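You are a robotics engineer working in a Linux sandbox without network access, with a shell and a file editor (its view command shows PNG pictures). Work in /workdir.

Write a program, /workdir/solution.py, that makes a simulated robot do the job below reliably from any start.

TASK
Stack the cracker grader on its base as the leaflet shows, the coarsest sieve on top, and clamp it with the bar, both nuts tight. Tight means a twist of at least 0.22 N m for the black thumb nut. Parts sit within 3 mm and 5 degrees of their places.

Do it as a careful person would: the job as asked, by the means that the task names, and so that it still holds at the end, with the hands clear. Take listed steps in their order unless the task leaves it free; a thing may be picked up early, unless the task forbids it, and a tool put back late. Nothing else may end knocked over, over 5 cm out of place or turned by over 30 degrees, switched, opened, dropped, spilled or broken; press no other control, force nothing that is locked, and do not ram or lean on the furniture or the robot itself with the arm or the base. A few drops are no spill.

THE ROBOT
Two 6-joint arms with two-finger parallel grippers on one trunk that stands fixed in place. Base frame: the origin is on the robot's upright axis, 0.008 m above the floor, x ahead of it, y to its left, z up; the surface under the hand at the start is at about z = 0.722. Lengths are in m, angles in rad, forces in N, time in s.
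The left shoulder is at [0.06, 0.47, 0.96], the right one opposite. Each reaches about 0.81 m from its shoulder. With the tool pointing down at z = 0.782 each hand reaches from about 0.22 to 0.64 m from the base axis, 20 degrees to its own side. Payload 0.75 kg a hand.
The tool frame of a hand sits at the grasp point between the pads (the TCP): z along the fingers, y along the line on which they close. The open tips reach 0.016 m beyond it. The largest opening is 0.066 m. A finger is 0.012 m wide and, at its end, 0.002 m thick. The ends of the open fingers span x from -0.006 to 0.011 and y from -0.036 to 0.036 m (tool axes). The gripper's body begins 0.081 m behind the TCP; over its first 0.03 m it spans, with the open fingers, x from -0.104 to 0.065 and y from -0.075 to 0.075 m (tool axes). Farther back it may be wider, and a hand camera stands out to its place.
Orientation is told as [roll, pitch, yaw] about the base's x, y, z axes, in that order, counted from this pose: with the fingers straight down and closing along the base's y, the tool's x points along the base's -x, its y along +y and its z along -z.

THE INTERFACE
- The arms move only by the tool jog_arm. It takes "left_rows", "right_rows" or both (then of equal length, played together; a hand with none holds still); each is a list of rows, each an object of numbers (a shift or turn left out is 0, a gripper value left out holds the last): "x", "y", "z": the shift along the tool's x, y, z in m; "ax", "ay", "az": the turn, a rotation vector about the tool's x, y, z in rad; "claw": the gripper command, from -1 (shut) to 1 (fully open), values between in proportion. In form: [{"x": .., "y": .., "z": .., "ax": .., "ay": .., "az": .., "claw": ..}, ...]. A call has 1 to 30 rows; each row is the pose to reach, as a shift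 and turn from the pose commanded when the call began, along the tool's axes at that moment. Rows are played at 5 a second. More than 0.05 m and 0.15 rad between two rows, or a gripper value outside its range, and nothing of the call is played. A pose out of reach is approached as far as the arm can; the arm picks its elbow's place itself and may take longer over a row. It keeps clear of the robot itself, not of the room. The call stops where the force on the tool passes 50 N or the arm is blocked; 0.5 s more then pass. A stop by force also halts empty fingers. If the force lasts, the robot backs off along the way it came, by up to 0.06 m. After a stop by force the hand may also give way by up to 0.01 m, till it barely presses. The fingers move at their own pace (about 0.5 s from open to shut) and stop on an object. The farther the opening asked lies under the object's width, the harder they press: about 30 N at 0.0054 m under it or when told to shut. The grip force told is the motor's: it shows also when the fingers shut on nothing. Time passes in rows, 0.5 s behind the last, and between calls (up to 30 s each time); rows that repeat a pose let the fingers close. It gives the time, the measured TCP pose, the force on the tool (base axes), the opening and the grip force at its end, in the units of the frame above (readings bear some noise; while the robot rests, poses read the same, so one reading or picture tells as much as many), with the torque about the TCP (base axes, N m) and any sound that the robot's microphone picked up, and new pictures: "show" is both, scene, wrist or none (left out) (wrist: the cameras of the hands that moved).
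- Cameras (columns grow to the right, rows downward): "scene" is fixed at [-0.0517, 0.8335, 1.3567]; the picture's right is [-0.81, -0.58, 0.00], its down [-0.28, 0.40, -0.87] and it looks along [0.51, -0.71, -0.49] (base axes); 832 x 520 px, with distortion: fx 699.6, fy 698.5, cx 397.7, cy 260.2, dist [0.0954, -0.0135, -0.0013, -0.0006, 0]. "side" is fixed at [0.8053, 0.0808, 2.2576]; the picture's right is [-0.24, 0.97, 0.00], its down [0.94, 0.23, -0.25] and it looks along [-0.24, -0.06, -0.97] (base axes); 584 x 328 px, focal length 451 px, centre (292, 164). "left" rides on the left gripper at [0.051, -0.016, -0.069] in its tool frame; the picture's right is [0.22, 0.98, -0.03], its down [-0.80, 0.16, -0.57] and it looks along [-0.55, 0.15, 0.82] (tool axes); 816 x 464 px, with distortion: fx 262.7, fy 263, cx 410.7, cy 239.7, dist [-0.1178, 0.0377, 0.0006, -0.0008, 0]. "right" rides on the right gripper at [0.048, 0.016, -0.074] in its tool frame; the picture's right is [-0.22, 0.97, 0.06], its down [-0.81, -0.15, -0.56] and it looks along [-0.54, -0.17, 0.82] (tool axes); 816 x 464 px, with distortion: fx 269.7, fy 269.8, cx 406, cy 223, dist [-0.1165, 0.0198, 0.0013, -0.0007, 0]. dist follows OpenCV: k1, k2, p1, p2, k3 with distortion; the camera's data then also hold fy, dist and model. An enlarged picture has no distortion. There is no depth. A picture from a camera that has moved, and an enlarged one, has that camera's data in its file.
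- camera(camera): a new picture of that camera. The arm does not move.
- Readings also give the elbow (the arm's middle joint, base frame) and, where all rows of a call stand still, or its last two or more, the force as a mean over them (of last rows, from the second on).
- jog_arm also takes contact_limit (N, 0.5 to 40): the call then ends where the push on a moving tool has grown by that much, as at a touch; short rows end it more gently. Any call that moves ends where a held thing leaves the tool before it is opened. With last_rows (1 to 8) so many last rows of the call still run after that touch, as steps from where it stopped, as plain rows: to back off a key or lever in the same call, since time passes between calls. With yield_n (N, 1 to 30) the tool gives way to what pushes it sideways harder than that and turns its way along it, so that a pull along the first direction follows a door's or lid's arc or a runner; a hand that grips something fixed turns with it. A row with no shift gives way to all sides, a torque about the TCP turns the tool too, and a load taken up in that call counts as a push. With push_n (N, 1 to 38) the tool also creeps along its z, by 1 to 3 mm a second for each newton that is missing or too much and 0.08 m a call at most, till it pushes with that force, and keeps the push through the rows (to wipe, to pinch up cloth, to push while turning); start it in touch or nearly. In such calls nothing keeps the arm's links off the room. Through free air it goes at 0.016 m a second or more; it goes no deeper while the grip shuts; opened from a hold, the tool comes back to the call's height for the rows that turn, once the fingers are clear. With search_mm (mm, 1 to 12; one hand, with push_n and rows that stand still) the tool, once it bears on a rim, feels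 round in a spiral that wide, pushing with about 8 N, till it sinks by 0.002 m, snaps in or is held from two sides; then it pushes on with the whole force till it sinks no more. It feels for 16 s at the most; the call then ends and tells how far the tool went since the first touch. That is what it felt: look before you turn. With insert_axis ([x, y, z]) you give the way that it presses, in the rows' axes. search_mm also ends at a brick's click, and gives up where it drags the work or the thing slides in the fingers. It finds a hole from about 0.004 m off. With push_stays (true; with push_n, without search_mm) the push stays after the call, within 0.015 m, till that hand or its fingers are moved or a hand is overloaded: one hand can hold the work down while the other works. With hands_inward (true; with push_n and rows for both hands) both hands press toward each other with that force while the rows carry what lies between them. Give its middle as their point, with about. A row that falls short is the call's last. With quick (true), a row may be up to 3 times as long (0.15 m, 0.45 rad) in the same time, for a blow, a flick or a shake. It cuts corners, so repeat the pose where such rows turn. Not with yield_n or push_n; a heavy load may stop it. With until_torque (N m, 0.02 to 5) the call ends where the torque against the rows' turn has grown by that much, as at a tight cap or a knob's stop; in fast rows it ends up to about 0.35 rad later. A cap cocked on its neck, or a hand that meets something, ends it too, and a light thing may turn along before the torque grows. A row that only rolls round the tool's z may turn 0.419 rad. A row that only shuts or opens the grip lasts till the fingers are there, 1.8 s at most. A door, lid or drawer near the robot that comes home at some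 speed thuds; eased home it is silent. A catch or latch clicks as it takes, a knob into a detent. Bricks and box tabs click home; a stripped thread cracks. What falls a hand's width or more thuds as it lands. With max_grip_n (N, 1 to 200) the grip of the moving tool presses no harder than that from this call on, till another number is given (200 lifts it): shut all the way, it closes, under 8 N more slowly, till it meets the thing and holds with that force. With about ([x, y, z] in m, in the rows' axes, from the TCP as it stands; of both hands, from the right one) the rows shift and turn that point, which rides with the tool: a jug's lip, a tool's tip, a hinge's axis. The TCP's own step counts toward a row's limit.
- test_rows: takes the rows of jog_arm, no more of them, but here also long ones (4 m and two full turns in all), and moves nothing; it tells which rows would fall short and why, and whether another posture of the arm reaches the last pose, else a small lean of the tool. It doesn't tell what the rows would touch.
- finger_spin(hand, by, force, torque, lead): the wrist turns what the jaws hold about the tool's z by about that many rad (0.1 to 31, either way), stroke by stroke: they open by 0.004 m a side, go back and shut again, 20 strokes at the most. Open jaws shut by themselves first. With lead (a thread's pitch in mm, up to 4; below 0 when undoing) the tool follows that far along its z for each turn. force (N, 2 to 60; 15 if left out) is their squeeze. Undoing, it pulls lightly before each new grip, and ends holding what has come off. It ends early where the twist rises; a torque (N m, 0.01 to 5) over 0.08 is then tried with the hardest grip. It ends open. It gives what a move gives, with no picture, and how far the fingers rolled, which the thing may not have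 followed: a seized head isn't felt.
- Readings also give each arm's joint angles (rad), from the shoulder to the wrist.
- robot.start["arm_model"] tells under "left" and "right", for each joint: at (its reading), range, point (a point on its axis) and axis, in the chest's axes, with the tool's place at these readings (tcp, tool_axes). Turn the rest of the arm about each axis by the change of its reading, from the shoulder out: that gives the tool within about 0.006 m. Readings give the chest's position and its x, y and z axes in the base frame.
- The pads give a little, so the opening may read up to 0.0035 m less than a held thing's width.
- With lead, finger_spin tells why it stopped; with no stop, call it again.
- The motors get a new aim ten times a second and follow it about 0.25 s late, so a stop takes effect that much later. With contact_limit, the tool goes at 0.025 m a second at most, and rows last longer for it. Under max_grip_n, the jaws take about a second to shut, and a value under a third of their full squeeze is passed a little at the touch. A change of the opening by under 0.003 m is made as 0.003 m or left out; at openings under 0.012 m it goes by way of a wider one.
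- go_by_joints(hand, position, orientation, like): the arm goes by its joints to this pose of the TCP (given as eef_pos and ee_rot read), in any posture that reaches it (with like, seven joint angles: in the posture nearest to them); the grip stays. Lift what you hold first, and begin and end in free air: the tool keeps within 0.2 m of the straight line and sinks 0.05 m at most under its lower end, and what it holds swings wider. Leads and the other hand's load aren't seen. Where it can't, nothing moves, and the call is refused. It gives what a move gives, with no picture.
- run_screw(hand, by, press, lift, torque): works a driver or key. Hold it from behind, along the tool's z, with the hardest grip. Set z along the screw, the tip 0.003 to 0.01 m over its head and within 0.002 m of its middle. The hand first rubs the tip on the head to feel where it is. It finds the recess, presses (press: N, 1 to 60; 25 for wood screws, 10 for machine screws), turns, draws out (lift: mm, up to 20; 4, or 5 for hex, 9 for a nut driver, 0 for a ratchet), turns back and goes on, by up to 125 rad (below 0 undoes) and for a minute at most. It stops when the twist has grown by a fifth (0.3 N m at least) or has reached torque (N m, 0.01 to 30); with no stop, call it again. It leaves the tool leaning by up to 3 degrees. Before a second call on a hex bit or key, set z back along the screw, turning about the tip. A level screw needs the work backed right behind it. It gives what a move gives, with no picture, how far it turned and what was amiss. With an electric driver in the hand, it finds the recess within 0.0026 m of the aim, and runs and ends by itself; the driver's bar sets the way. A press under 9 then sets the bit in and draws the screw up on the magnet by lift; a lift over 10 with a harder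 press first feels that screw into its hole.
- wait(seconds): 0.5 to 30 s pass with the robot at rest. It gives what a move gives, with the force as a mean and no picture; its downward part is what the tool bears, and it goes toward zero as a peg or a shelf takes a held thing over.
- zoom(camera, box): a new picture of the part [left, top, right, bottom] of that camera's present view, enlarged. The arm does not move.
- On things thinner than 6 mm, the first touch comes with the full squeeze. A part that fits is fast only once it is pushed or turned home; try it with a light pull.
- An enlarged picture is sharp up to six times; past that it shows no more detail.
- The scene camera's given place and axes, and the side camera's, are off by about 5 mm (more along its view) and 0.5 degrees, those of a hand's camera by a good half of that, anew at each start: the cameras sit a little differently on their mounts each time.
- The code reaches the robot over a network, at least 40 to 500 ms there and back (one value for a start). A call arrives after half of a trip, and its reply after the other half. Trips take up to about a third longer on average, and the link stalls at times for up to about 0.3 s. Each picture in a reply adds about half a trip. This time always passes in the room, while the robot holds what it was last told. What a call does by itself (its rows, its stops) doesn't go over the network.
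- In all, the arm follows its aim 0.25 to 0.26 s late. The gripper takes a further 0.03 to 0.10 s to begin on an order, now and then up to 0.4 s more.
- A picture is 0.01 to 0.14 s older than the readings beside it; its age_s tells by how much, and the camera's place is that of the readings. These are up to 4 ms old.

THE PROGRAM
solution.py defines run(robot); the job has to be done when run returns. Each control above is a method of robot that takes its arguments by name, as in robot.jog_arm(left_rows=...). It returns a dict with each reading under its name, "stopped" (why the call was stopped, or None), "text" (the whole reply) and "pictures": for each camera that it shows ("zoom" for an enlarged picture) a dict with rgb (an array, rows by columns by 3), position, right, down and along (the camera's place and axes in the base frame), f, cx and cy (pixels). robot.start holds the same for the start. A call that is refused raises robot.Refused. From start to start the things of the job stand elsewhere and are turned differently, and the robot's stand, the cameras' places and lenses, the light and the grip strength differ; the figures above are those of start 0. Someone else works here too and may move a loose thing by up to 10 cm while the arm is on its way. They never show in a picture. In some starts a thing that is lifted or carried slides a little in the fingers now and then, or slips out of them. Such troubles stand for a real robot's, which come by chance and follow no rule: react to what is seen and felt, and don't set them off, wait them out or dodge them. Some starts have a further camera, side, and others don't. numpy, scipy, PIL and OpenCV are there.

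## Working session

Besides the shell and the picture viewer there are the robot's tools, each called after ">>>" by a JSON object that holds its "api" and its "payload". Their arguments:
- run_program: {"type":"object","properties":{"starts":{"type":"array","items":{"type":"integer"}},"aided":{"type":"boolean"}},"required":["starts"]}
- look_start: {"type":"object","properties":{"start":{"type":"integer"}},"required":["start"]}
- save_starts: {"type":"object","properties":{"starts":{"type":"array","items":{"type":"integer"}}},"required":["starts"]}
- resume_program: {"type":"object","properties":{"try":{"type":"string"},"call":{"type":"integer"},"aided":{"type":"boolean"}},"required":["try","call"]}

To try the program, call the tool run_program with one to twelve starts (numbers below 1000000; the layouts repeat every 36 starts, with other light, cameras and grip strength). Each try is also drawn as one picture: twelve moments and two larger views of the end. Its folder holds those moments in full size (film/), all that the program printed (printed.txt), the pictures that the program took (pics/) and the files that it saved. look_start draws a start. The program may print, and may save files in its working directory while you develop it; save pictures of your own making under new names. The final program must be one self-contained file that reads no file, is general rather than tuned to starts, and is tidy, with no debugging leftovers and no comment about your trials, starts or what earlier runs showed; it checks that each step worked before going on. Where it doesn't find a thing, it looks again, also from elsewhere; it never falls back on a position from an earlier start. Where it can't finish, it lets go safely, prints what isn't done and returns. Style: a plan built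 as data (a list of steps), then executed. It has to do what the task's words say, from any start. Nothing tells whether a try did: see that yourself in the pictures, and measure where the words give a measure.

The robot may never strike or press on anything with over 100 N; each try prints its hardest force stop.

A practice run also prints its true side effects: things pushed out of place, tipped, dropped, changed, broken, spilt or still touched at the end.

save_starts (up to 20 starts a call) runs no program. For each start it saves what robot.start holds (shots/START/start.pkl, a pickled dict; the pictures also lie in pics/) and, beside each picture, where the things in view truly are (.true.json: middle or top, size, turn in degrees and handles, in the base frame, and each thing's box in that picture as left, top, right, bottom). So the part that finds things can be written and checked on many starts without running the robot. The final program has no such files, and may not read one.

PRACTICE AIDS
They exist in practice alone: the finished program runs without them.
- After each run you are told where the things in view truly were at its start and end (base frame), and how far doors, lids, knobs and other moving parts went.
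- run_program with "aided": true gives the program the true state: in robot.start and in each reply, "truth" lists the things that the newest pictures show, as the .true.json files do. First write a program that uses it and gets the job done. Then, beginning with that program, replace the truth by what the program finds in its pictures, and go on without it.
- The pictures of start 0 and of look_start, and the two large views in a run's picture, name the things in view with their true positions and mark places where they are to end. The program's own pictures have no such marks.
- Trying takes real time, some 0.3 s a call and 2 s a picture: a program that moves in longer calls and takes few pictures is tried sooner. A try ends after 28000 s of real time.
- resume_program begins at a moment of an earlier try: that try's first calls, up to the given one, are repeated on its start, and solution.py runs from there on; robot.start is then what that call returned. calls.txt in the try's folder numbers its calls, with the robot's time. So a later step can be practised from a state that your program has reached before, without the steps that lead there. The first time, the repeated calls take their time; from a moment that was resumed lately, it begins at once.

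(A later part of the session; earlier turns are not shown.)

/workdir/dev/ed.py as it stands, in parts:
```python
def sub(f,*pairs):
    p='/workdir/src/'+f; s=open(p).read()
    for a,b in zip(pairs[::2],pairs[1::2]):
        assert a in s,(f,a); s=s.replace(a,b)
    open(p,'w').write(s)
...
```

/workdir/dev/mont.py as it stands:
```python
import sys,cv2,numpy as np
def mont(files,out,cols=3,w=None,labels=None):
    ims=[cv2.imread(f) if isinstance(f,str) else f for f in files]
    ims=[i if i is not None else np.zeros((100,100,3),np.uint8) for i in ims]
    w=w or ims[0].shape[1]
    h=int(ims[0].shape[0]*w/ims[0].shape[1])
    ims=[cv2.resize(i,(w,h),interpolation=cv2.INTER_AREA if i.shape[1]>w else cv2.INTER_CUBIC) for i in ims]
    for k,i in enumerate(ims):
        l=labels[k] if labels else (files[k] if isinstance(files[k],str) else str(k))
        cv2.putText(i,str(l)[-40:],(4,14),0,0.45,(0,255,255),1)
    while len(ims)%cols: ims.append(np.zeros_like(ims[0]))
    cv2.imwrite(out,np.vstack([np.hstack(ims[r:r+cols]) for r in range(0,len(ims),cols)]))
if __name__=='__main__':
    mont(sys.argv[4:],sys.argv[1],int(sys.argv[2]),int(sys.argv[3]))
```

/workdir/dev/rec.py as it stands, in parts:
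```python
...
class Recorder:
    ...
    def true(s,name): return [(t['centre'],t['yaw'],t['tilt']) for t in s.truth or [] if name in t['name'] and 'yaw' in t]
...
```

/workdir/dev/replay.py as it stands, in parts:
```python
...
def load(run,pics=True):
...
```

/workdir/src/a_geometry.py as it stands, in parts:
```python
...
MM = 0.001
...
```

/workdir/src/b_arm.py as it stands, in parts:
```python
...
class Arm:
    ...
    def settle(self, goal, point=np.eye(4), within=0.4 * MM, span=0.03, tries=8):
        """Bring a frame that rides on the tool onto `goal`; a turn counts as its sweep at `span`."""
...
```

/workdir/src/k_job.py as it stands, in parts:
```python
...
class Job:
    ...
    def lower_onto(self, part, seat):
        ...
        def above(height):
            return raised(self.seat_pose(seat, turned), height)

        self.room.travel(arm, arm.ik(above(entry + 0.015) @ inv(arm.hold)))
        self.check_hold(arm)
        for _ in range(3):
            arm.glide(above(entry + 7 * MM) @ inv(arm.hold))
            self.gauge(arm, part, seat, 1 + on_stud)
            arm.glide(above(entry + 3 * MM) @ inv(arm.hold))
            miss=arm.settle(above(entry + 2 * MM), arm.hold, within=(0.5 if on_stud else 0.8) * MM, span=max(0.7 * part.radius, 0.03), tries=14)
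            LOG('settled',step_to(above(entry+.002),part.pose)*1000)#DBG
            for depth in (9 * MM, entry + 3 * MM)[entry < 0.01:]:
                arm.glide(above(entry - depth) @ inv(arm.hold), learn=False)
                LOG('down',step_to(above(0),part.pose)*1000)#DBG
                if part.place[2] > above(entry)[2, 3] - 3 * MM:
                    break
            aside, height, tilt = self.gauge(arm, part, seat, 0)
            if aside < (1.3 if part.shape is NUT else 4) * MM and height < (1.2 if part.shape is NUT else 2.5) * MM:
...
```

```bash
cd /workdir && cat dev/mk dev/lg dev/build.py dev/rec.py dev/tools.py dev/dbg.py dev/off.py dev/ed.py dev/t13.py; ls; ls runs 2>/dev/null | tail -20
```

```text
#!/bin/bash
# mk [run step]  -> solution.py with harness; prints the call to resume from
cd /workdir; python3 dev/build.py dev/rec.py dev/tools.py dev/dbg.py
if [ -n "$1" ]; then n=$(grep "^STEP $2 " runs/$1/log.txt | awk '{print $(NF-3)}'); sed -i "s/^RESUME=None/RESUME=('$1',$2,$n)/" solution.py; echo resume $1 call $n; fi
python3 -m py_compile solution.py
#!/bin/bash
d=$(ls -d /workdir/runs/$1* | tail -1); grep -v -E "\[0. 0. 0. 0. 0. 0. 0.\]|^settle" $d/log.txt | sed -E 's/ +/ /g; s/\[ /[/g'; tail -1 $d/calls.txt
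import glob
def source(dbg=True):
    s='\n\n'.join(open(f).read().rstrip('\n')+'\n' for f in sorted(glob.glob('/workdir/src/*.py')))
    return s if dbg else ''.join(l for l in s.splitlines(True) if not l.rstrip().endswith('#DBG'))
if __name__=='__main__':
    import sys
    s=source('-' not in sys.argv); open('/workdir/dev/sol.py','w').write(s)
    if len(sys.argv)>1:
        for f in sys.argv[1:]:
            if f!='-': s+='\n\n'+open(f).read()
        open('/workdir/solution.py','w').write(s)
# ---- development harness
import pickle as _pk, time as _time, sys as _sys, traceback as _tb
np.set_printoptions(precision=2,suppress=True,linewidth=220)
class Recorder:
    def __init__(s,robot,start=None):
        s._r=robot; s.start=start or robot.start; s.Refused=robot.Refused; s.f=open('rec.pkl','wb'); s.n=0; s.truth=robot.start.get('truth'); s.last=robot.start
        _pk.dump(s.start,s.f)
    def __getattr__(s,name):
        def call(**kw):
            try: r=getattr(s._r,name)(**kw)
            except s.Refused as e:
                _pk.dump((name,kw,str(e)),s.f); raise
            s.n+=1
            d=dict(r); d['pictures']={k:{a:b for a,b in p.items() if a!='rgb'} for k,p in (r.get('pictures') or {}).items()}
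            _pk.dump((name,kw,d),s.f); s.f.flush()
            if 'truth' in r: s.truth=r['truth']
            if 'time' in r: s.last=r
            odd=[k+': '+str(r[k]) for k in r if name not in('zoom','camera') and not k.startswith(('left','right','chest','time','text','truth','pictures')) and (r[k] or k!='stopped')]
            if odd: print('   [call',s.n,name,odd,']')
            return r
        return call
    def true(s,name): return [(t['centre'],t['yaw'],t['tilt']) for t in s.truth or [] if name in t['name'] and 'yaw' in t]
def harness(f):
    def run(robot):
        old=_sys.stdout; _sys.stdout=open('log.txt','w',1); t=_time.time()
        try: f(robot)
        except Exception: _tb.print_exc(file=_sys.stdout); print('EXC',file=old)
        print('real time',_time.time()-t,'cpu',_time.process_time())
        _sys.stdout=old
    return run
SH={'grader base':BASE,'crumb pan':PAN,'medium sieve':SIEVE,'fine sieve':SIEVE,'coarse sieve':SIEVE,'grader lid':LID,'clamp bar':BAR,'black thumb nut':NUT}
def true_room(arms,truth):
    b=[t for t in truth if t['name']=='grader base'][0]; sc=(sum(b['size'])/0.556)
    room=Room(arms,b['foot_top_z'][0]+0.008)
    for t in truth:
        if t['name'] in SH:
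            sh=SH[t['name']]; room.things.append(Thing(t['name'],sh,frame(about(Z,t['yaw']*DEG),[*t['centre'][:2],(t['centre'][2]+sum(t['foot_top_z']))/3-sh.height*sc/2]),sc))
    return room
import types as _types
class _P(_pk.Pickler):
    def persistent_id(s,o):
        if isinstance(o,Recorder) or type(o).__name__=='Replay': return 'robot'
        if isinstance(o,type) and globals().get(o.__name__) is o and o.__name__ not in('Rotation',): return o.__name__
        if isinstance(o,Shape):
            for k,v in globals().items():
                if v is o and k.isupper(): return k
def save(o,f): _P(open(f,'wb')).dump(o)
def restore(f,robot):
    class U(_pk.Unpickler):
        def persistent_load(s,i): return robot if i=='robot' else globals()[i]
    return U(open(f,'rb')).load()
def draw(v,ths,allth=None,crop=False,gamma=0.8):
    im=((v.rgb[...,::-1]/255.)**gamma*255).astype(np.uint8).copy();U=[]
    for t in ths:
        for sc in scans_of(t,[v],list(allth or ths),0.002):
            pl,stg=sc.peaks(); good=(stg*np.exp(-.5*(pl/np.hypot(.00025,.8*sc.pixel))**2)).max(1)>0.25
            U.append((v.project(sc.points),good))
    k=1;o=np.zeros(2)
    if crop and U:
        A=np.vstack([u for u,_ in U]);c=(A.min(0)+A.max(0))/2;k=min(4,*(v.size/(np.ptp(A,axis=0)+30)));o=v.size/2-k*c
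        im=cv2.warpAffine(im,np.array([[k,0,o[0]],[0,k,o[1]]]),tuple(map(int,v.size)),flags=cv2.INTER_CUBIC)
    for us,good in U:
        for u,g in zip(us*k+o,good): cv2.circle(im,tuple(int(x*16) for x in u),22,(0,255,0) if g else (255,0,255),-1,cv2.LINE_AA,4)
    return im
def names(room): 
    N={t.name.split()[0] if 'sieve' in t.name else t.name.split()[-1]:t for t in room.things}; N['nut0']=room.things[-2]; return N
_R=[None]; _DN=[0]
def LOG(*a):
    r=_R[0]; s=' '.join(np.array2string(x,precision=1,separator=' ',sign='-') if isinstance(x,np.ndarray) and abs(x).max()>1.001 else str(x) for x in a)
    print(' ',r.n if r else 0,round(r.last['time']) if r else 0,' '.join(s.split()).replace('[ ','['))
def TRUE(t):
    r=_R[0]
    if not r or not r.truth: return ''
    key={'base':'grader base'}.get(t.name,t.name); c=[x for x in r.truth if key in x['name'] and 'yaw' in x]
    if not c: return 'T?'
    x=min(c,key=lambda x:norm(np.array(x['centre'])-t.place)); return 'T(%d %d %d y%d t%d%s)'%(*np.round(np.array(x['centre'])*1000),x['yaw'],x['tilt'],' s%.3f'%(sum(x['size'])/.556) if t.name=='base' else '')
def DRAW(views,movers,things):
    if len(views)>4: return
    _DN[0]+=1; ims=[cv2.resize(draw(v,movers,things),(816,460)) for v in views]
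    cv2.imwrite(f'd{_R[0].n:04d}_{_DN[0]:03d}.jpg',np.hstack(ims),[1,85])
def _steps(job,robot,first):
    for i in range(first,len(PLAN)):
        print('STEP',i,PLAN[i].words,robot.n,round(robot.last['time']),'cpu',round(_time.process_time()))
        if i>=3:
            sv=job.survey; job.survey=[]; save(job,f'step{i}.pkl'); job.survey=sv
        if not carry_out(PLAN[i],job,robot): print('GAVE UP'); break
    else: print('DONE',robot.n,round(robot.last['time']))
    carry_out(WITHDRAWAL,job,robot)
RESUME=None
@harness
def run(robot):
    if RESUME:
        d=f'/workdir/runs/{RESUME[0]}/'; _R[0]=robot=Recorder(robot,_pk.load(open(d+'rec.pkl','rb'))); robot.n=RESUME[2]
        _steps(restore(d+f'step{RESUME[1]}.pkl',robot),robot,RESUME[1])
    else:
        _R[0]=robot=Recorder(robot); _steps(Job(robot),robot,0)
import sys,time; sys.path.insert(0,'/workdir/dev')
from replay import *
from mont import mont
import build
exec(build.source()); exec(open('/workdir/dev/rec.py').read()); exec(open('/workdir/dev/tools.py').read())
def rect(t,v,side,r0,r1,z0,z1,k=24,cx=0):
    e=t.local(v.pose[:3,3])/MM-[cx,0,0]; rr=np.arange(r0,r1,1/k); zz=np.arange(z1,z0,-1/k)
    a=np.arctan2(e[1],e[0])+side*np.arccos(rr/norm(e[:2]))
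    P=t.at((heading(a)*rr[:,None])[None]+Z*zz[:,None,None]+[cx,0,0])
    im=((cv2.remap(v.rgb,v.project(P).astype(np.float32),None,cv2.INTER_CUBIC)[...,::-1]/255.)**0.6*255).astype(np.uint8).copy()
    st=1 if k>15 else 2 if k>7 else 5
    for r in range(r0,r1,st):
        for z in range(z0,z1,st): cv2.circle(im,((r-r0)*k,(z1-z)*k),2 if r%5==0 and z%5==0 else 1,(0,255,255),-1)
        if r%(2*st)==0: cv2.putText(im,str(r),((r-r0)*k-8,12),0,.4,(0,0,255))
    for z in range(z0,z1,2*st): cv2.putText(im,str(z),(2,(z1-z)*k+4),0,.4,(0,0,255))
    return im
STARTS=sorted(int(os.path.basename(f)[:-4]) for f in glob.glob('/workdir/cache/*.pkl'))
def cached(s): return restore(f'/workdir/cache/{s}.pkl',None)
def cached(s):
    r=restore(f'/workdir/cache/{s}.pkl',None)
    for v in r[1]: v.free=v.past_fingers(.0015)>0
    return r
def near(truth,p):
    t=min([t for t in truth if t['name'] in SH],key=lambda t:norm(np.array(t['centre'][:2])-p[:2]))
    d=norm(np.array(t['centre'][:2])-p[:2]); return (t['name'].replace('grader ','').replace('black thumb ','')[:7] if d<.02 else '-')
import json
def shot_room(s):
    T={}
    for k in (s,s+36,s+72):
      for f in glob.glob(f'/workdir/shots/{k}/pics/*.true.json'):
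        j=json.load(open(f)); j=j if isinstance(j,list) else j.get('things')
        for t in j:
            if 'centre' in t: T.setdefault((t['name'],round(t['centre'][0]*50+t['centre'][1]*31) if 'nut' in t['name'] else 0),t)
    class Rb: start=pickle.load(open(f'/workdir/shots/{s}/start.pkl','rb'))
    arms=[Arm(Rb,h) for h in('left','right')]
    for a in arms: a.read=on_side(a,REST)
    room=true_room(arms,list(T.values())); room.table-=.008
    for t in T.values():
        if t['name']=='grader leaflet':
            F=frame(about(Z,t['yaw']*DEG),t['centre'])@frame(about(X,60*DEG),[0,-.015,0]); room.obstacles.append(Thing('leaflet',Shape(boxes=[(230,175,-60,0)]),F))
    return room
def DRAW(*a): pass
def sub(f,*pairs):
    p='/workdir/src/'+f; s=open(p).read()
    for a,b in zip(pairs[::2],pairs[1::2]):
        assert a in s,(f,a); s=s.replace(a,b)
    open(p,'w').write(s)
def cut(f,a,b,new):
    p='/workdir/src/'+f; s=open(p).read(); i=s.index(a); j=s.index(b,i) if b else len(s)
    open(p,'w').write(s[:i]+new+s[j:])
from off import *
for s in STARTS[int(sys.argv[1])::2]:
    room,views,spots,truth=cached(s); tr=true_room(room.arms,truth); t0=time.time(); print('=====',s)
    b=Thing('base',RING,colour='black'); assert find(b,doubt_of(.002,.004,0,0,.04),views,[],(0.48,0.1),(0.22,0.4),np.arange(.70,.765,.008))
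    b.shape=BASE; b.colour='pale'; p=b.pose; R=[]
    for yaw in np.arange(0,180,15)*DEG:
        b.pose=p@frame(about(Z,yaw)); R.append((search(b,doubt_of(0,0,0.005,.08),views[::2],[]),b.pose))
    b.pose=max(R,key=lambda r:r[0])[1]; recognise(b,doubt_of(.002,.002,.015,.02,.02),views,[]); T=[b]
    for nm,sh,c in(('lid',LID,'black'),('coarse',SIEVE,'red'),('medium',SIEVE,'yellow'),('fine',SIEVE,'blue'),('pan',PAN,'pale'),('bar',BAR,'pale'),('nut',NUT,'black'),('nut',NUT,'black')):
        t=Thing(nm,sh,None,b.scale,c)
        if find(t,doubt_of(.003,.004,.05,0 if sh.round else .03),views,T,(0.5,0.05),(0.32,0.75),b.place[2]+np.array([.001,.009])): T.append(t)
        else: print('NOT FOUND',nm)
    Q=np.array([t.place+t.pose[:3,2]*t.height/2 for t in T]); M=[min(tr.things,key=lambda u:norm((u.place-t.place)[:2])) for t in T]; P=np.array([u.place+Z*u.height/2 for u in M])
    A,k=cv2.estimateAffine3D(Q,P,force_rotation=True); E=(k*Q@A[:,:3].T+A[:,3]-P)*1000
    print('#',s,'frame scale %.4f'%k,'size %.3f'%(b.scale*k/M[0].scale),'base tilt err',(A[:,:3]@b.pose[:3,2])[:2]/DEG,' '.join('%s%s %.1f/%.1f/%.1f°'%(t.name,'' if t.name in u.name else 'WRONG',norm(e[:2]),e[2],tilt_of(t.pose)/DEG) for t,u,e in zip(T,M,E)),round(time.time()-t0),flush=True)
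__pycache__
cache
dev
pics
runs
shots
solution.py
src
start0
012_start0
013_start0
014_start0
015_start0
016_start0
017_start0
018_start0
019_start113
019_start153
019_start194
019_start231
019_start269
019_start310
019_start351
019_start37
019_start388
019_start398
019_start435
019_start76
020_start0
```

```bash
cd /workdir/dev && cat >> off.py <<'E'
VERB=os.environ.get('V')
def LOG(*a):
    if VERB: print('   ',*a)
def TRUE(t): return ''
E
(V=1 timeout 560 python3 t13.py 0 > /tmp/a0.txt 2>&1 &) ; V=1 timeout 560 python3 t13.py 1 > /tmp/a1.txt 2>&1; sleep 5; grep -E "^#|NOT|Error|assert" /tmp/a0.txt /tmp/a1.txt | cut -c1-330; grep -h "rec" /tmp/a0.txt /tmp/a1.txt | sed -E 's/\[.*\]//' | awk '{print $2,$5,$7}' | sort | awk '{a[$1]=a[$1]" "$2"/"$3} END{for(k in a) print k,a[k]}'
```

```text
/tmp/a0.txt:# 37 frame scale 1.0036 size 0.991 base tilt err [0.26 0.23] base 0.9/-0.2/0.2° lid 0.9/0.1/0.7° coarse 0.4/0.1/1.2° medium 0.3/0.3/2.6° fine 0.5/0.6/1.3° pan 0.2/-0.1/6.2° bar 0.7/0.5/1.4° nut 0.7/-0.9/0.8° nut 0.2/-0.4/0.3° 58
/tmp/a0.txt:# 113 frame scale 0.9962 size 0.992 base tilt err [0.38 0.26] base 0.7/-0.9/0.3° lid 0.1/-1.0/0.5° coarse 0.3/0.5/1.7° medium 1.2/2.4/1.0° fine 0.9/-0.6/6.3° pan 0.3/0.5/7.3° bar 0.5/0.9/3.8° nut 0.7/-0.7/0.7° nut 0.3/-1.0/0.3° 51
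/tmp/a0.txt:# 194 frame scale 0.9982 size 0.992 base tilt err [0.3  0.22] base 1.5/-0.3/0.2° lid 0.3/-0.7/0.3° coarse 0.4/0.4/0.9° medium 0.7/0.7/1.7° fine 0.3/0.4/0.7° pan 1.2/0.1/1.3° bar 0.3/-0.3/1.8° nut 0.1/-0.2/1.7° nut 0.7/0.0/1.5° 55
/tmp/a0.txt:# 269 frame scale 0.9993 size 0.991 base tilt err [0.44 0.27] base 0.8/-0.4/0.4° lid 0.8/-0.9/0.4° coarse 0.1/0.4/0.7° medium 0.5/0.3/1.3° fine 0.4/0.1/0.9° pan 0.4/0.8/1.5° bar 0.5/0.6/1.1° nut 0.6/-0.2/0.7° nut 0.8/-0.6/2.2° 54
/tmp/a0.txt:# 351 frame scale 1.0021 size 0.991 base tilt err [0.83 0.01] base 1.2/-0.6/0.3° lid 0.6/-0.9/1.4° coarse 0.9/-0.3/1.2° medium 0.9/0.8/1.0° fine 0.7/-0.2/0.9° pan 1.9/1.1/2.4° bar 0.4/1.3/0.7° nut 0.8/-0.5/2.6° nut 0.3/-0.7/1.5° 51
/tmp/a0.txt:# 398 frame scale 1.0027 size 0.992 base tilt err [0.06 0.01] base 0.3/-0.4/0.3° lid 0.5/-1.1/0.5° coarse 0.2/0.2/1.1° medium 0.4/1.3/1.3° fine 0.5/0.6/1.3° pan 0.3/1.5/0.7° bar 0.2/-0.3/1.7° nut 0.4/-1.0/2.3° nut 0.8/-0.9/2.7° 57
/tmp/a1.txt:# 76 frame scale 1.0071 size 0.990 base tilt err [0.17 0.13] base 0.8/-0.3/0.4° lid 0.5/-0.1/0.9° coarse 0.3/0.2/1.5° medium 0.2/1.2/2.3° fine 0.5/-0.8/6.6° pan 1.2/1.6/7.2° bar 0.4/0.4/1.4° nut 0.3/-1.1/3.1° nut 0.4/-1.1/2.4° 59
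/tmp/a1.txt:# 153 frame scale 0.9996 size 0.991 base tilt err [0.39 0.22] base 0.3/0.0/0.3° lid 0.3/-0.2/0.5° coarse 0.3/0.1/1.0° medium 1.1/0.6/1.1° fine 0.3/-0.5/1.6° pan 1.3/-0.6/2.0° bar 0.7/1.4/3.4° nut 0.4/-0.2/2.1° nut 0.7/-0.8/1.3° 57
/tmp/a1.txt:# 231 frame scale 1.0001 size 0.994 base tilt err [0.27 0.19] base 0.8/-0.9/0.2° lid 0.5/0.1/0.2° coarse 0.4/-0.6/1.8° medium 0.2/0.2/2.1° fine 0.5/0.0/0.7° pan 0.4/1.0/1.8° bar 0.8/-0.3/6.4° nut 0.2/0.1/2.1° nut 0.0/0.5/0.9° 54
/tmp/a1.txt:# 310 frame scale 1.0036 size 0.991 base tilt err [-0.07 -0.02] base 0.3/-0.6/0.2° lid 0.2/-0.0/0.6° coarse 0.2/-0.4/1.3° medium 0.1/0.4/1.0° fine 0.2/0.1/7.0° pan 0.6/1.8/0.6° bar 0.2/0.0/0.9° nut 0.2/-0.6/1.5° nut 0.3/-0.7/1.0° 52
/tmp/a1.txt:# 388 frame scale 1.0047 size 0.993 base tilt err [0.28 0.11] base 0.7/-0.2/0.0° lid 0.5/-0.5/0.7° coarse 0.1/0.3/1.2° medium 0.2/0.6/1.0° fine 0.3/0.8/0.3° pan 1.0/0.5/1.7° bar 0.3/0.3/0.4° nut 0.8/-0.7/2.8° nut 0.0/-1.0/1.8° 56
/tmp/a1.txt:# 435 frame scale 1.0060 size 0.990 base tilt err [0.09 0.12] base 0.3/0.1/0.3° lid 0.5/0.6/0.5° coarse 0.9/-1.2/1.2° medium 0.4/0.7/1.8° fine 0.4/-0.3/2.3° pan 0.6/0.1/0.7° bar 0.1/0.4/4.9° nut 0.4/0.3/3.5° nut 0.4/-0.6/0.8° 54
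pan  0.25/0.83 0.27/0.88 0.28/0.85 0.28/0.88 0.28/0.88 0.28/0.92 0.29/0.96 0.30/0.89 0.30/0.94 0.31/0.94 0.33/0.85 0.35/0.95
nut  0.23/0.97 0.25/0.94 0.25/0.94 0.25/0.96 0.26/0.95 0.26/0.96 0.27/0.95 0.28/0.94 0.28/0.95 0.28/0.96 0.28/0.97 0.28/0.99 0.29/0.93 0.29/0.98 0.30/0.96 0.30/0.97 0.30/0.98 0.30/0.98 0.31/0.98 0.32/0.94 0.32/0.94 0.32/0.96 0.33/0.96 0.34/0.97
base  0.19/0.89 0.20/0.79 0.21/0.83 0.21/0.86 0.21/0.89 0.21/0.91 0.22/0.86 0.22/0.88 0.22/0.91 0.23/0.84 0.23/0.90 0.23/0.91 0.23/0.91 0.23/0.93 0.23/0.93 0.24/0.88 0.24/0.91 0.24/0.92 0.24/0.92 0.25/0.88 0.25/0.91 0.26/0.93 0.27/0.92 0.27/0.94
lid  0.40/0.96 0.43/0.98 0.44/0.97 0.44/0.98 0.44/0.99 0.45/0.98 0.45/0.98 0.46/0.98 0.46/0.98 0.46/0.98 0.48/0.99 0.49/0.98
coarse  0.25/0.80 0.25/0.83 0.26/0.83 0.26/0.86 0.27/0.86 0.28/0.82 0.28/0.85 0.29/0.82 0.29/0.85 0.29/0.90 0.30/0.85 0.30/0.86
medium  0.26/0.86 0.26/0.91 0.28/0.85 0.28/0.89 0.28/0.89 0.28/0.89 0.28/0.91 0.28/0.94 0.28/0.95 0.29/0.93 0.29/0.94 0.29/0.95
fine  0.24/0.90 0.26/0.83 0.26/0.84 0.28/0.81 0.29/0.89 0.30/0.86 0.30/0.92 0.31/0.87 0.31/0.88 0.32/0.86 0.32/0.91 0.33/0.85
bar  0.31/0.89 0.33/0.92 0.34/0.83 0.34/0.84 0.34/0.88 0.35/0.86 0.35/0.86 0.35/0.89 0.35/0.91 0.35/0.94 0.36/0.92 0.38/0.84
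```

```bash
cd /workdir && dev/mk && echo ok
```

```text
ok
```

>>> {"api": "run_program", "payload": {"starts": [0,37,76,113], "aided": true}}

```text
start 0: the program ran to its end; ended at 180 s after 76 calls; force stops 0; side effects: grader pan is still touched; picture: runs/021_start0/film.png
truly, at the start (base frame, m): grader base middle [0.515, 0.011, 0.819], turned -88.0 degrees; crumb pan middle [0.645, 0.369, 0.746], turned 26.0 degrees; medium sieve middle [0.663, -0.345, 0.746], turned -64.0 degrees; fine sieve middle [0.576, -0.206, 0.746], turned 24.0 degrees; coarse sieve middle [0.446, 0.375, 0.746], turned -43.0 degrees; grader lid middle [0.492, 0.241, 0.742], turned 132.0 degrees; clamp bar middle [0.423, -0.293, 0.735], turned 115.0 degrees; black thumb nut middle [0.466, -0.213, 0.735], turned 38.0 degrees; black thumb nut middle [0.509, -0.338, 0.735], turned -80.0 degrees; grader parts board middle [0.531, -0.286, 0.725], turned -79.0 degrees
truly, at the end (base frame, m): grader base middle [0.515, 0.011, 0.819], turned -88.0 degrees; crumb pan middle [0.515, 0.012, 0.791], turned -15.0 degrees; medium sieve middle [0.663, -0.345, 0.746], turned -64.0 degrees; fine sieve middle [0.576, -0.206, 0.746], turned 24.0 degrees; coarse sieve middle [0.446, 0.375, 0.746], turned -43.0 degrees; grader lid middle [0.492, 0.241, 0.742], turned 132.0 degrees; clamp bar middle [0.423, -0.293, 0.735], turned 115.0 degrees; black thumb nut middle [0.466, -0.213, 0.735], turned 38.0 degrees; black thumb nut middle [0.509, -0.338, 0.735], turned -80.0 degrees; grader parts board middle [0.531, -0.286, 0.725], turned -79.0 degrees; grader parts board middle [0.544, 0.318, 0.725], turned -90.0 degrees; grader leaflet middle [0.851, -0.074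, 0.854], turned -84.0 degrees; brown mailer left inner wall middle [0.518, -0.531, 0.723], turned to 0.0 degrees (shut 90.0, open 0.0)
truly, parts that move: brown mailer left front ear turns from 90 (shut) to 0 (open) degrees: -0 at the start, -0 to -0 on the way, -0 at the end; brown mailer left inner wall turns from 90 (shut) to 0 (open) degrees: 0 at the start, 0 to 0 on the way, 0 at the end; brown mailer left wall top turns from 90 (shut) to 0 (open) degrees: 0 at the start, 0 to 0 on the way, 0 at the end; brown mailer left outer wall turns from 90 (shut) to 0 (open) degrees: 0 at the start, 0 to 0 on the way, 0 at the end; brown mailer front wall turns from 90 (shut) to 0 (open) degrees: 0 at the start, 0 to 0 on the way, 0 at the end; brown mailer left back ear turns from 90 (shut) to 0 (open) degrees: 0 at the start, 0 to 0 on the way, 0 at the end
EXC

start 37: the program ran to its end; ended at 194 s after 82 calls; force stops 0; side effects: grader pan is still touched; picture: runs/021_start37/film.png
truly, at the start (base frame, m): grader base middle [0.441, 0.096, 0.843], turned 91.0 degrees; crumb pan middle [0.678, 0.444, 0.758], turned -178.0 degrees; fine sieve middle [0.615, -0.31, 0.76], turned -11.0 degrees; medium sieve middle [0.439, 0.44, 0.76], turned 63.0 degrees; coarse sieve middle [0.471, 0.294, 0.76], turned 176.0 degrees; grader lid middle [0.534, -0.111, 0.756], turned -6.0 degrees; clamp bar middle [0.384, -0.177, 0.748], turned 89.0 degrees; black thumb nut middle [0.499, -0.208, 0.749], turned 95.0 degrees; black thumb nut middle [0.44, -0.222, 0.749], turned 175.0 degrees; grader parts board middle [0.517, 0.373, 0.737], turned -85.0 degrees; grader parts board middle [0.482, -0.18, 0.737], turned -92.0 degrees; grader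 leaflet middle [0.792, 0.043, 0.866], turned -95.0 degrees
truly, at the end (base frame, m): grader base middle [0.441, 0.096, 0.843], turned 91.0 degrees; crumb pan middle [0.44, 0.099, 0.81], turned 142.0 degrees; fine sieve middle [0.615, -0.31, 0.76], turned -11.0 degrees; medium sieve middle [0.439, 0.44, 0.76], turned 63.0 degrees; coarse sieve middle [0.471, 0.294, 0.76], turned 176.0 degrees; grader lid middle [0.534, -0.111, 0.756], turned -6.0 degrees; clamp bar middle [0.384, -0.177, 0.748], turned 89.0 degrees; black thumb nut middle [0.499, -0.208, 0.749], turned 95.0 degrees; black thumb nut middle [0.44, -0.222, 0.749], turned 175.0 degrees; grader parts board middle [0.482, -0.18, 0.737], turned -92.0 degrees; grader parts board middle [0.517, 0.373, 0.737], turned -85.0 degrees; grader leaflet middle [0.792, 0.043, 0.866], turned -95.0 degrees; brown mailer left front ear middle [0.478, -0.491, 0.735], turned to -0.0 degrees (shut 90.0, open 0.0)
truly, parts that move: brown mailer front wall turns from 90 (shut) to 0 (open) degrees: 0 at the start, 0 to 0 on the way, 0 at the end; brown mailer left front ear turns from 90 (shut) to 0 (open) degrees: -0 at the start, -0 to -0 on the way, -0 at the end; brown mailer right front ear turns from 90 (shut) to 0 (open) degrees: -0 at the start, -0 to -0 on the way, -0 at the end; brown mailer left outer wall turns from 90 (shut) to 0 (open) degrees: 0 at the start, 0 to 0 on the way, 0 at the end; brown mailer left wall top turns from 90 (shut) to 0 (open) degrees: 0 at the start, 0 to 0 on the way, 0 at the end; brown mailer right outer wall turns from 90 (shut) to 0 (open) degrees: 0 at the start, 0 to 0 on the way, 0 at the end; brown mailer left inner wall turns from 90 (shut) to 0 (open) degrees: 0 at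 the start, 0 to 0 on the way, 0 at the end; brown mailer right wall top turns from 90 (shut) to 0 (open) degrees: 0 at the start, 0 to 0 on the way, 0 at the end
EXC

start 76: the program ran to its end; ended at 214 s after 86 calls; force stops 0; side effects: grader pan is still touched; picture: runs/021_start76/film.png
truly, at the start (base frame, m): grader base middle [0.51, -0.051, 0.829], turned -122.0 degrees; crumb pan middle [0.587, -0.415, 0.752], turned -27.0 degrees; medium sieve middle [0.365, 0.335, 0.754], turned -52.0 degrees; fine sieve middle [0.579, 0.326, 0.751], turned 80.0 degrees; coarse sieve middle [0.362, 0.146, 0.754], turned 125.0 degrees; grader lid middle [0.527, -0.253, 0.749], turned 132.0 degrees; clamp bar middle [0.347, -0.307, 0.742], turned 89.0 degrees; black thumb nut middle [0.354, -0.149, 0.735], turned -151.0 degrees; black thumb nut middle [0.43, -0.385, 0.743], turned -81.0 degrees; grader parts board middle [0.418, 0.243, 0.732], turned -90.0 degrees; grader parts board middle [0.442, -0.334, 0.732], turned -98.0 degrees
truly, at the end (base frame, m): grader base middle [0.51, -0.051, 0.829], turned -122.0 degrees; crumb pan middle [0.511, -0.052, 0.799], turned 3.0 degrees; medium sieve middle [0.365, 0.335, 0.754], turned -52.0 degrees; fine sieve middle [0.579, 0.326, 0.751], turned 80.0 degrees; coarse sieve middle [0.362, 0.146, 0.754], turned 125.0 degrees; grader lid middle [0.527, -0.253, 0.749], turned 132.0 degrees; clamp bar middle [0.347, -0.307, 0.742], turned 89.0 degrees; black thumb nut middle [0.354, -0.149, 0.735], turned -151.0 degrees; black thumb nut middle [0.43, -0.385, 0.743], turned -81.0 degrees; grader parts board middle [0.418, 0.243, 0.732], turned -90.0 degrees; grader leaflet middle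 [0.764, -0.098, 0.861], turned -92.0 degrees; grader parts board middle [0.442, -0.334, 0.732], turned -98.0 degrees
truly, parts that move: brown mailer left inner wall turns from 90 (shut) to 0 (open) degrees: 0 at the start, 0 to 0 on the way, 0 at the end; brown mailer left wall top turns from 90 (shut) to 0 (open) degrees: 0 at the start, 0 to 0 on the way, 0 at the end; brown mailer left outer wall turns from 90 (shut) to 0 (open) degrees: 0 at the start, 0 to 0 on the way, 0 at the end; brown mailer left back ear turns from 90 (shut) to 0 (open) degrees: 0 at the start, 0 to 0 on the way, 0 at the end; brown mailer left front ear turns from 90 (shut) to 0 (open) degrees: -0 at the start, -0 to -0 on the way, -0 at the end; brown mailer left lid wing turns from 90 (shut) to 0 (open) degrees: 0 at the start, 0 to 0 on the way, 0 at the end; brown mailer back wall turns from 90 (shut) to 0 (open) degrees: -0 at the start, -0 to -0 on the way, -0 at the end; brown mailer lid turns from 90 (shut) to 0 (open) degrees: -0 at the start, -0 to -0 on the way, -0 at the end
EXC

start 113: the program ran to its end; ended at 181 s after 80 calls; force stops 0; side effects: grader pan is still touched; picture: runs/021_start113/film.png
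truly, at the start (base frame, m): grader base middle [0.489, 0.142, 0.832], turned -61.0 degrees; crumb pan middle [0.549, 0.472, 0.755], turned 69.0 degrees; medium sieve middle [0.493, -0.066, 0.756], turned -39.0 degrees; fine sieve middle [0.501, -0.316, 0.756], turned -67.0 degrees; coarse sieve middle [0.353, 0.327, 0.756], turned 112.0 degrees; grader lid middle [0.333, 0.485, 0.752], turned 117.0 degrees; clamp bar middle [0.287, -0.109, 0.745], turned -85.0 degrees; black thumb nut middle [0.491, -0.2, 0.746], turned 37.0 degrees; black thumb nut middle [0.38, -0.218, 0.746], turned 15.0 degrees; grader parts board middle [0.423, -0.176, 0.736], turned -83.0 degrees; grader parts board middle [0.403, 0.413, 0.736], turned -83.0 degrees; grader leaflet middle [0.727, 0.12, 0.865], turned -85.0 degrees; brown mailer left inner wall middle [0.311, -0.421, 0.733], turned to 0.0 degrees (shut 90.0, open 0.0); brown mailer left wall top middle [0.322, -0.449, 0.733], turned to 0.0 degrees (shut 90.0, open 0.0); brown mailer left back ear middle [0.415, -0.448, 0.733], turned to 0.0 degrees (shut 90.0, open 0.0); brown mailer left outer wall middle [0.333, -0.476, 0.733], turned to 0.0 degrees (shut 90.0, open 0.0)
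truly, at the end (base frame, m): grader base middle [0.489, 0.142, 0.832], turned -61.0 degrees; crumb pan middle [0.488, 0.141, 0.803], turned 99.0 degrees; medium sieve middle [0.493, -0.066, 0.756], turned -39.0 degrees; fine sieve middle [0.501, -0.316, 0.756], turned -67.0 degrees; coarse sieve middle [0.353, 0.327, 0.756], turned 112.0 degrees; grader lid middle [0.333, 0.485, 0.752], turned 117.0 degrees; clamp bar middle [0.287, -0.109, 0.745], turned -85.0 degrees; black thumb nut middle [0.491, -0.2, 0.746], turned 37.0 degrees; black thumb nut middle [0.38, -0.218, 0.746], turned 15.0 degrees; grader parts board middle [0.423, -0.176, 0.736], turned -83.0 degrees; grader leaflet middle [0.727, 0.12, 0.865], turned -85.0 degrees; grader parts board middle [0.403, 0.413, 0.736], turned -83.0 degrees; brown mailer left lid wing middle [0.504, -0.429, 0.733], turned to 0.0 degrees (shut 90.0, open 0.0); brown mailer left back ear middle [0.415, -0.448, 0.733], turned to 0.0 degrees (shut 90.0, open 0.0); brown mailer left inner wall middle [0.311, -0.421, 0.733], turned to 0.0 degrees (shut 90.0, open 0.0)
truly, parts that move: brown mailer left inner wall turns from 90 (shut) to 0 (open) degrees: 0 at the start, 0 to 0 on the way, 0 at the end; brown mailer left wall top turns from 90 (shut) to 0 (open) degrees: 0 at the start, 0 to 0 on the way, 0 at the end; brown mailer left back ear turns from 90 (shut) to 0 (open) degrees: 0 at the start, 0 to 0 on the way, 0 at the end; brown mailer left outer wall turns from 90 (shut) to 0 (open) degrees: 0 at the start, 0 to 0 on the way, 0 at the end; brown mailer left lid wing turns from 90 (shut) to 0 (open) degrees: 0 at the start, 0 to 0 on the way, 0 at the end; brown mailer left front ear turns from 90 (shut) to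 0 (open) degrees: -0 at the start, -0 to -0 on the way, -0 at the end; brown mailer front wall turns from 90 (shut) to 0 (open) degrees: 0 at the start, 0 to 0 on the way, 0 at the end; brown mailer back wall turns from 90 (shut) to 0 (open) degrees: -0 at the start, -0 to -0 on the way, -0 at the end
EXC
```

```bash
cd /workdir && dev/lg 021_start0; dev/lg 021_start76 | grep -v -E "rec .* 22 |found"
```

```text
STEP 0 calibrate the arms 0 0 cpu 0
 50 98 calibrated 318 0.8
STEP 1 find the base 50 98 cpu 7
 50 98 rec ring 22 [2.5 -1.9 7.4 0. 0. 0. ] out 0.23 match 0.92 black
 50 98 rec base 22 [-0.2 0.3 0.8 6.8 -0.1 -1.2] out 0.25 match 0.92 pale
STEP 2 find the parts 50 98 cpu 29
 50 98 rec lid 22 [0.4 -0.4 -1.3 10.8 -5.7 -0. ] out 0.46 match 0.98 black
 50 98 found lid [488.4 243.5 731.9] 0.0 T(492 241 742 y132 t0)
 50 98 rec coarse sieve 22 [-0.9 1.2 -1.6 2.5 9.6 -0. ] out 0.29 match 0.87 red
 50 98 found coarse sieve [441.4 377.1 731.6] 0.0 T(446 375 746 y-43 t0)
 50 98 rec medium sieve 22 [-5.1 0. 5.5 -13.6 6.4 -0.1] out 0.31 match 0.95 yellow
 50 98 found medium sieve [665.1 -341.6 730.7] 0.0 T(663 -345 746 y-64 t0)
 50 98 rec fine sieve 22 [1.1 0.7 -2.1 -8.1 5.4 -0. ] out 0.31 match 0.90 blue
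 50 98 found fine sieve [577.2 -203. 731.1] 0.0 T(576 -206 746 y24 t0)
 50 98 rec pan 22 [-3.2 1.5 1.7 13.5 11.8 -0.3] out 0.30 match 0.95 pale
 50 98 found pan [639.2 373.1 734.9] 0.0 T(645 369 746 y26 t0)
 50 98 rec bar 22 [-0.9 2.1 4.4 -19.1 20.5 -12.3] out 0.37 match 0.94 pale
 50 98 found bar [425.3 -291.7 729.6] 0.0 T(423 -293 735 y115 t0)
 50 98 rec nut 22 [-0.2 0.6 -4. -12.2 -4. 0. ] out 0.31 match 0.97 black
 50 98 found nut [467.8 -211.3 729.3] 0.0 T(466 -213 735 y38 t0)
 50 98 rec nut 22 [0.2 0.2 -4.3 46.4 -9.6 0.1] out 0.29 match 0.96 black
 50 98 found nut [512. -336.3 728.9] 0.0 T(509 -338 735 y-80 t0)
STEP 3 read the sieves' order from the leaflet 50 98 cpu 65
 52 131 leaflet 0 2181
STEP 4 measure the base 52 131 cpu 67
 58 150 rec base 3 [-1. -0.7 0.2 -1.4 -1.4 -1.1] out 0.26 match 0.89 pale
 58 150 base [513.3 13.7 724.5] [-0.12 -0.3 ] 92.5 0.9366 T(515 11 819 y-88 t0 s0.946)
STEP 5 set the pan on the base 58 150 cpu 68
 58 150 take pan left effort 0.67 lean 15
 62 160 rec pan 1 [0.89 -0.53 -0.84 0. 0. 0. ] out 0.36 match 0.95 pale
 65 163 rec pan 1 [0.24 0.15 -0.78 0. 0. 0. ] out 0.25 match 0.94 pale
 66 164 around pan [0.2 -0.6 0. -0.7 -5.4 -0.3]
 67 165 shut 2.1
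 69 166 rec pan 1 [2.9 -2.5 0.2 2.3 -3.2 0. ] out 0.30 match 0.94 pale
 71 173 rec pan 1 [0.3 -0.1 0.1 0.9 -1.2 0. ] out 0.32 match 0.98 pale
 75 178 gauge pan [0.7 0.92] base [0.83 -0.1 0.37 -0.11] part [0.4 -0.6 -0.4 2.7 -2.5 0. ] miss [-0.5 -1.4 13.6 2.5 -1. -0. ]
 76 180 settled [0.1 -0.1 0.1 0.2 -1.3 1.6]
Traceback (most recent call last):
 File "solution.py", line 1750, in run
 try: f(robot)
 ~^^^^^^^
 File "solution.py", line 1824, in run
 _R[0]=robot=Recorder(robot); _steps(Job(robot),robot,0)
 ~~~~~~^^^^^^^^^^^^^^^^^^^^
 File "solution.py", line 1814, in _steps
 if not carry_out(PLAN[i],job,robot): print('GAVE UP'); break
 ~~~~~~~~~^^^^^^^^^^^^^^^^^^^
 File "solution.py", line 1706, in carry_out
 step.action(job, *step.arguments)
 ~~~~~~~~~~~^^^^^^^^^^^^^^^^^^^^^^
 File "solution.py", line 1588, in stack
 self.fit(self.layers[layer], LAYER_SEATS[layer])
 ~~~~~~~~^^^^^^^^^^^^^^^^^^^^^^^^^^^^^^^^^^^^^^^^
 File "solution.py", line 1578, in fit
 arm = self.lower_onto(part, seat)
 File "solution.py", line 1558, in lower_onto
 for depth in (9 * MM, entry + 3 * MM)[entry < 0.01:]:
 ~~~~~~~~~~~~~~~~~~~~~~~~^^^^^^^^^^^^^^^
TypeError: slice indices must be integers or None or have an __index__ method
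real time 254.0270130634308 cpu 69.400734328
76 179.8 s jog_arm
STEP 0 calibrate the arms 0 0 cpu 1
 51 106 calibrated 326 0.81
STEP 1 find the base 51 106 cpu 7
STEP 2 find the parts 51 106 cpu 28
STEP 3 read the sieves' order from the leaflet 51 106 cpu 64
 53 140 leaflet 0 1623
STEP 4 measure the base 53 140 cpu 65
 60 166 rec base 3 [3.1 -0.6 -0. 0.8 0.4 5.6] out 0.22 match 0.85 pale
 60 166 base [512.2 -56.2 736.4] [-0.25 0.26] 57.3 0.966 T(510 -51 829 y-122 t0 s0.975)
STEP 5 set the pan on the base 60 166 cpu 66
 60 166 take pan right effort 0.38 lean 15
 64 176 rec pan 1 [2.7 -0.9 -2.5 0. 0. 0. ] out 0.36 match 0.80 pale
 69 182 rec pan 1 [0.08 -0.27 -0.15 0. 0. 0. ] out 0.24 match 0.75 pale
 72 185 around pan [0.1 -0.3 -0.9 -2.1 -0.5 -2. ]
 73 186 shut 2.0
 75 188 rec pan 1 [2.4 2.4 1.6 1.2 -7.3 0. ] out 0.37 match 0.89 pale
 78 198 rec pan 1 [0.1 0. 0.4 2.3 -5.8 -0. ] out 0.32 match 0.94 pale
 83 209 gauge pan [0.61 0.91] base [-1.1 0.1 0.4 7.4] part [0.9 -0.7 0.9 11.2 -4.9 -0. ] miss [1.8 -1. 13.4 15.4 6.8 0.1]
 86 213 settled [0.3 0.1 -0.1 -1.9 -3.6 -1.1]
Traceback (most recent call last):
 File "solution.py", line 1750, in run
 try: f(robot)
 ~^^^^^^^
 File "solution.py", line 1824, in run
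 _R[0]=robot=Recorder(robot); _steps(Job(robot),robot,0)
 ~~~~~~^^^^^^^^^^^^^^^^^^^^
 File "solution.py", line 1814, in _steps
 if not carry_out(PLAN[i],job,robot): print('GAVE UP'); break
 ~~~~~~~~~^^^^^^^^^^^^^^^^^^^
 File "solution.py", line 1706, in carry_out
 step.action(job, *step.arguments)
 ~~~~~~~~~~~^^^^^^^^^^^^^^^^^^^^^^
 File "solution.py", line 1588, in stack
 self.fit(self.layers[layer], LAYER_SEATS[layer])
 ~~~~~~~~^^^^^^^^^^^^^^^^^^^^^^^^^^^^^^^^^^^^^^^^
 File "solution.py", line 1578, in fit
 arm = self.lower_onto(part, seat)
 File "solution.py", line 1558, in lower_onto
 for depth in (9 * MM, entry + 3 * MM)[entry < 0.01:]:
 ~~~~~~~~~~~~~~~~~~~~~~~~^^^^^^^^^^^^^^^
TypeError: slice indices must be integers or None or have an __index__ method
real time 258.39197754859924 cpu 68.48236344
86 213.4 s jog_arm
```

```bash
cd /workdir && ls runs/021_start0 && python3 - <<'E'
import json,glob
for s in (0,1,2,3,4,5,37):
    T={}
    for f in glob.glob(f'shots/{s}/pics/*.true.json'):
        j=json.load(open(f)); j=j if isinstance(j,list) else j.get('things')
        for t in j: T[t['name']]=t
    print(s,[(n,T[n]['size']) for n in ('grader base','crumb pan','clamp bar','black thumb nut','grader lid') if n in T])
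E
cd runs/021_start0; python3 ../../dev/mont.py /tmp/m.png 1 2000 d0058*.jpg; python3 ../../dev/mont.py /tmp/m2.png 2 816 d006*.jpg d0071*.jpg
```

```text
calls.txt
d0058_001.jpg
d0062_002.jpg
d0065_003.jpg
d0069_004.jpg
d0071_005.jpg
d0075_006.jpg
film
film.png
leaflet.png
log.txt
pics
printed.txt
rec.pkl
solution.py
step3.pkl
step4.pkl
step5.pkl
0 [('grader base', [0.189, 0.142, 0.195]), ('crumb pan', [0.118, 0.118, 0.033]), ('clamp bar', [0.189, 0.025, 0.011]), ('black thumb nut', [0.028, 0.028, 0.012]), ('grader lid', [0.118, 0.118, 0.025])]
1 [('grader base', [0.213, 0.16, 0.22]), ('crumb pan', [0.133, 0.133, 0.037]), ('clamp bar', [0.213, 0.028, 0.013]), ('black thumb nut', [0.032, 0.032, 0.014]), ('grader lid', [0.133, 0.133, 0.028])]
2 [('grader base', [0.202, 0.151, 0.208]), ('crumb pan', [0.126, 0.126, 0.035]), ('clamp bar', [0.202, 0.026, 0.012]), ('black thumb nut', [0.03, 0.03, 0.013]), ('grader lid', [0.126, 0.126, 0.026])]
3 [('grader base', [0.185, 0.139, 0.191]), ('crumb pan', [0.116, 0.116, 0.032]), ('clamp bar', [0.185, 0.024, 0.011]), ('black thumb nut', [0.028, 0.028, 0.012]), ('grader lid', [0.115, 0.115, 0.024])]
4 [('grader base', [0.195, 0.146, 0.201]), ('crumb pan', [0.122, 0.122, 0.034]), ('clamp bar', [0.195, 0.025, 0.012]), ('black thumb nut', [0.029, 0.029, 0.013]), ('grader lid', [0.121, 0.122, 0.025])]
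5 [('grader base', [0.193, 0.145, 0.2]), ('crumb pan', [0.121, 0.121, 0.034]), ('clamp bar', [0.193, 0.025, 0.012]), ('black thumb nut', [0.029, 0.029, 0.013]), ('grader lid', [0.12, 0.121, 0.025])]
37 [('grader base', [0.213, 0.16, 0.22]), ('crumb pan', [0.133, 0.133, 0.037]), ('clamp bar', [0.213, 0.028, 0.013]), ('black thumb nut', [0.032, 0.032, 0.014]), ('grader lid', [0.133, 0.133, 0.028])]
```

View /tmp/m.png

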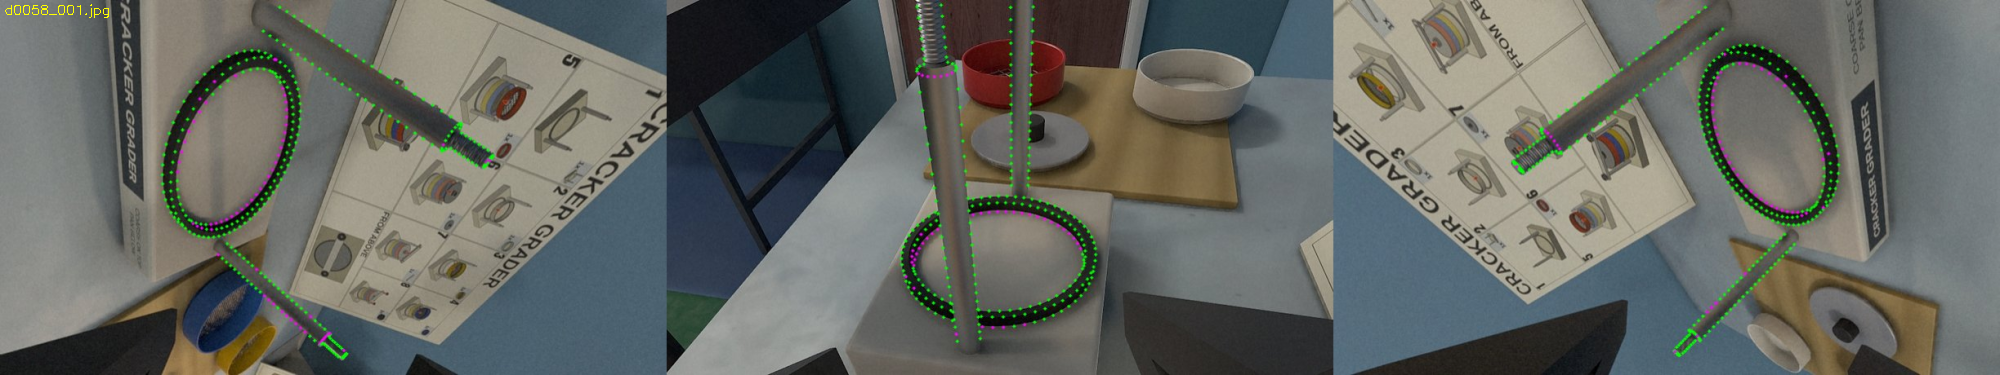

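```bash
cd /workdir && python3 - <<'E'
import sys; sys.path.insert(0,'dev')
from ed import *
sub('k_job.py',"for depth in (9 * MM, entry + 3 * MM)[entry < 0.01:]:","for depth in [9 * MM] * (part is self.bar) + [entry + 3 * MM]:","miss=arm.settle(above(entry + 2 * MM), arm.hold, within=(0.5 if on_stud else 0.8) * MM, span=max(0.7 * part.radius, 0.03), tries=14)","arm.settle(above(entry + 2 * MM), arm.hold, (0.5 if on_stud else 0.8) * MM, max(0.7 * part.radius, 0.03), 14)")
E
dev/mk; cd runs/021_start0; python3 ../../dev/mont.py /tmp/m2.png 2 816 d006*.jpg d0071*.jpg leaflet.png ../021_start37/leaflet.png; grep -h leaflet ../021*/log.txt
```

```text
STEP 3 read the sieves' order from the leaflet 50 98 cpu 65
  52 131 leaflet 0 2181
STEP 3 read the sieves' order from the leaflet 52 96 cpu 60
  54 129 leaflet 0 2115
STEP 3 read the sieves' order from the leaflet 51 106 cpu 63
  53 140 leaflet 1470 0
STEP 3 read the sieves' order from the leaflet 51 106 cpu 64
  53 140 leaflet 0 1623
```

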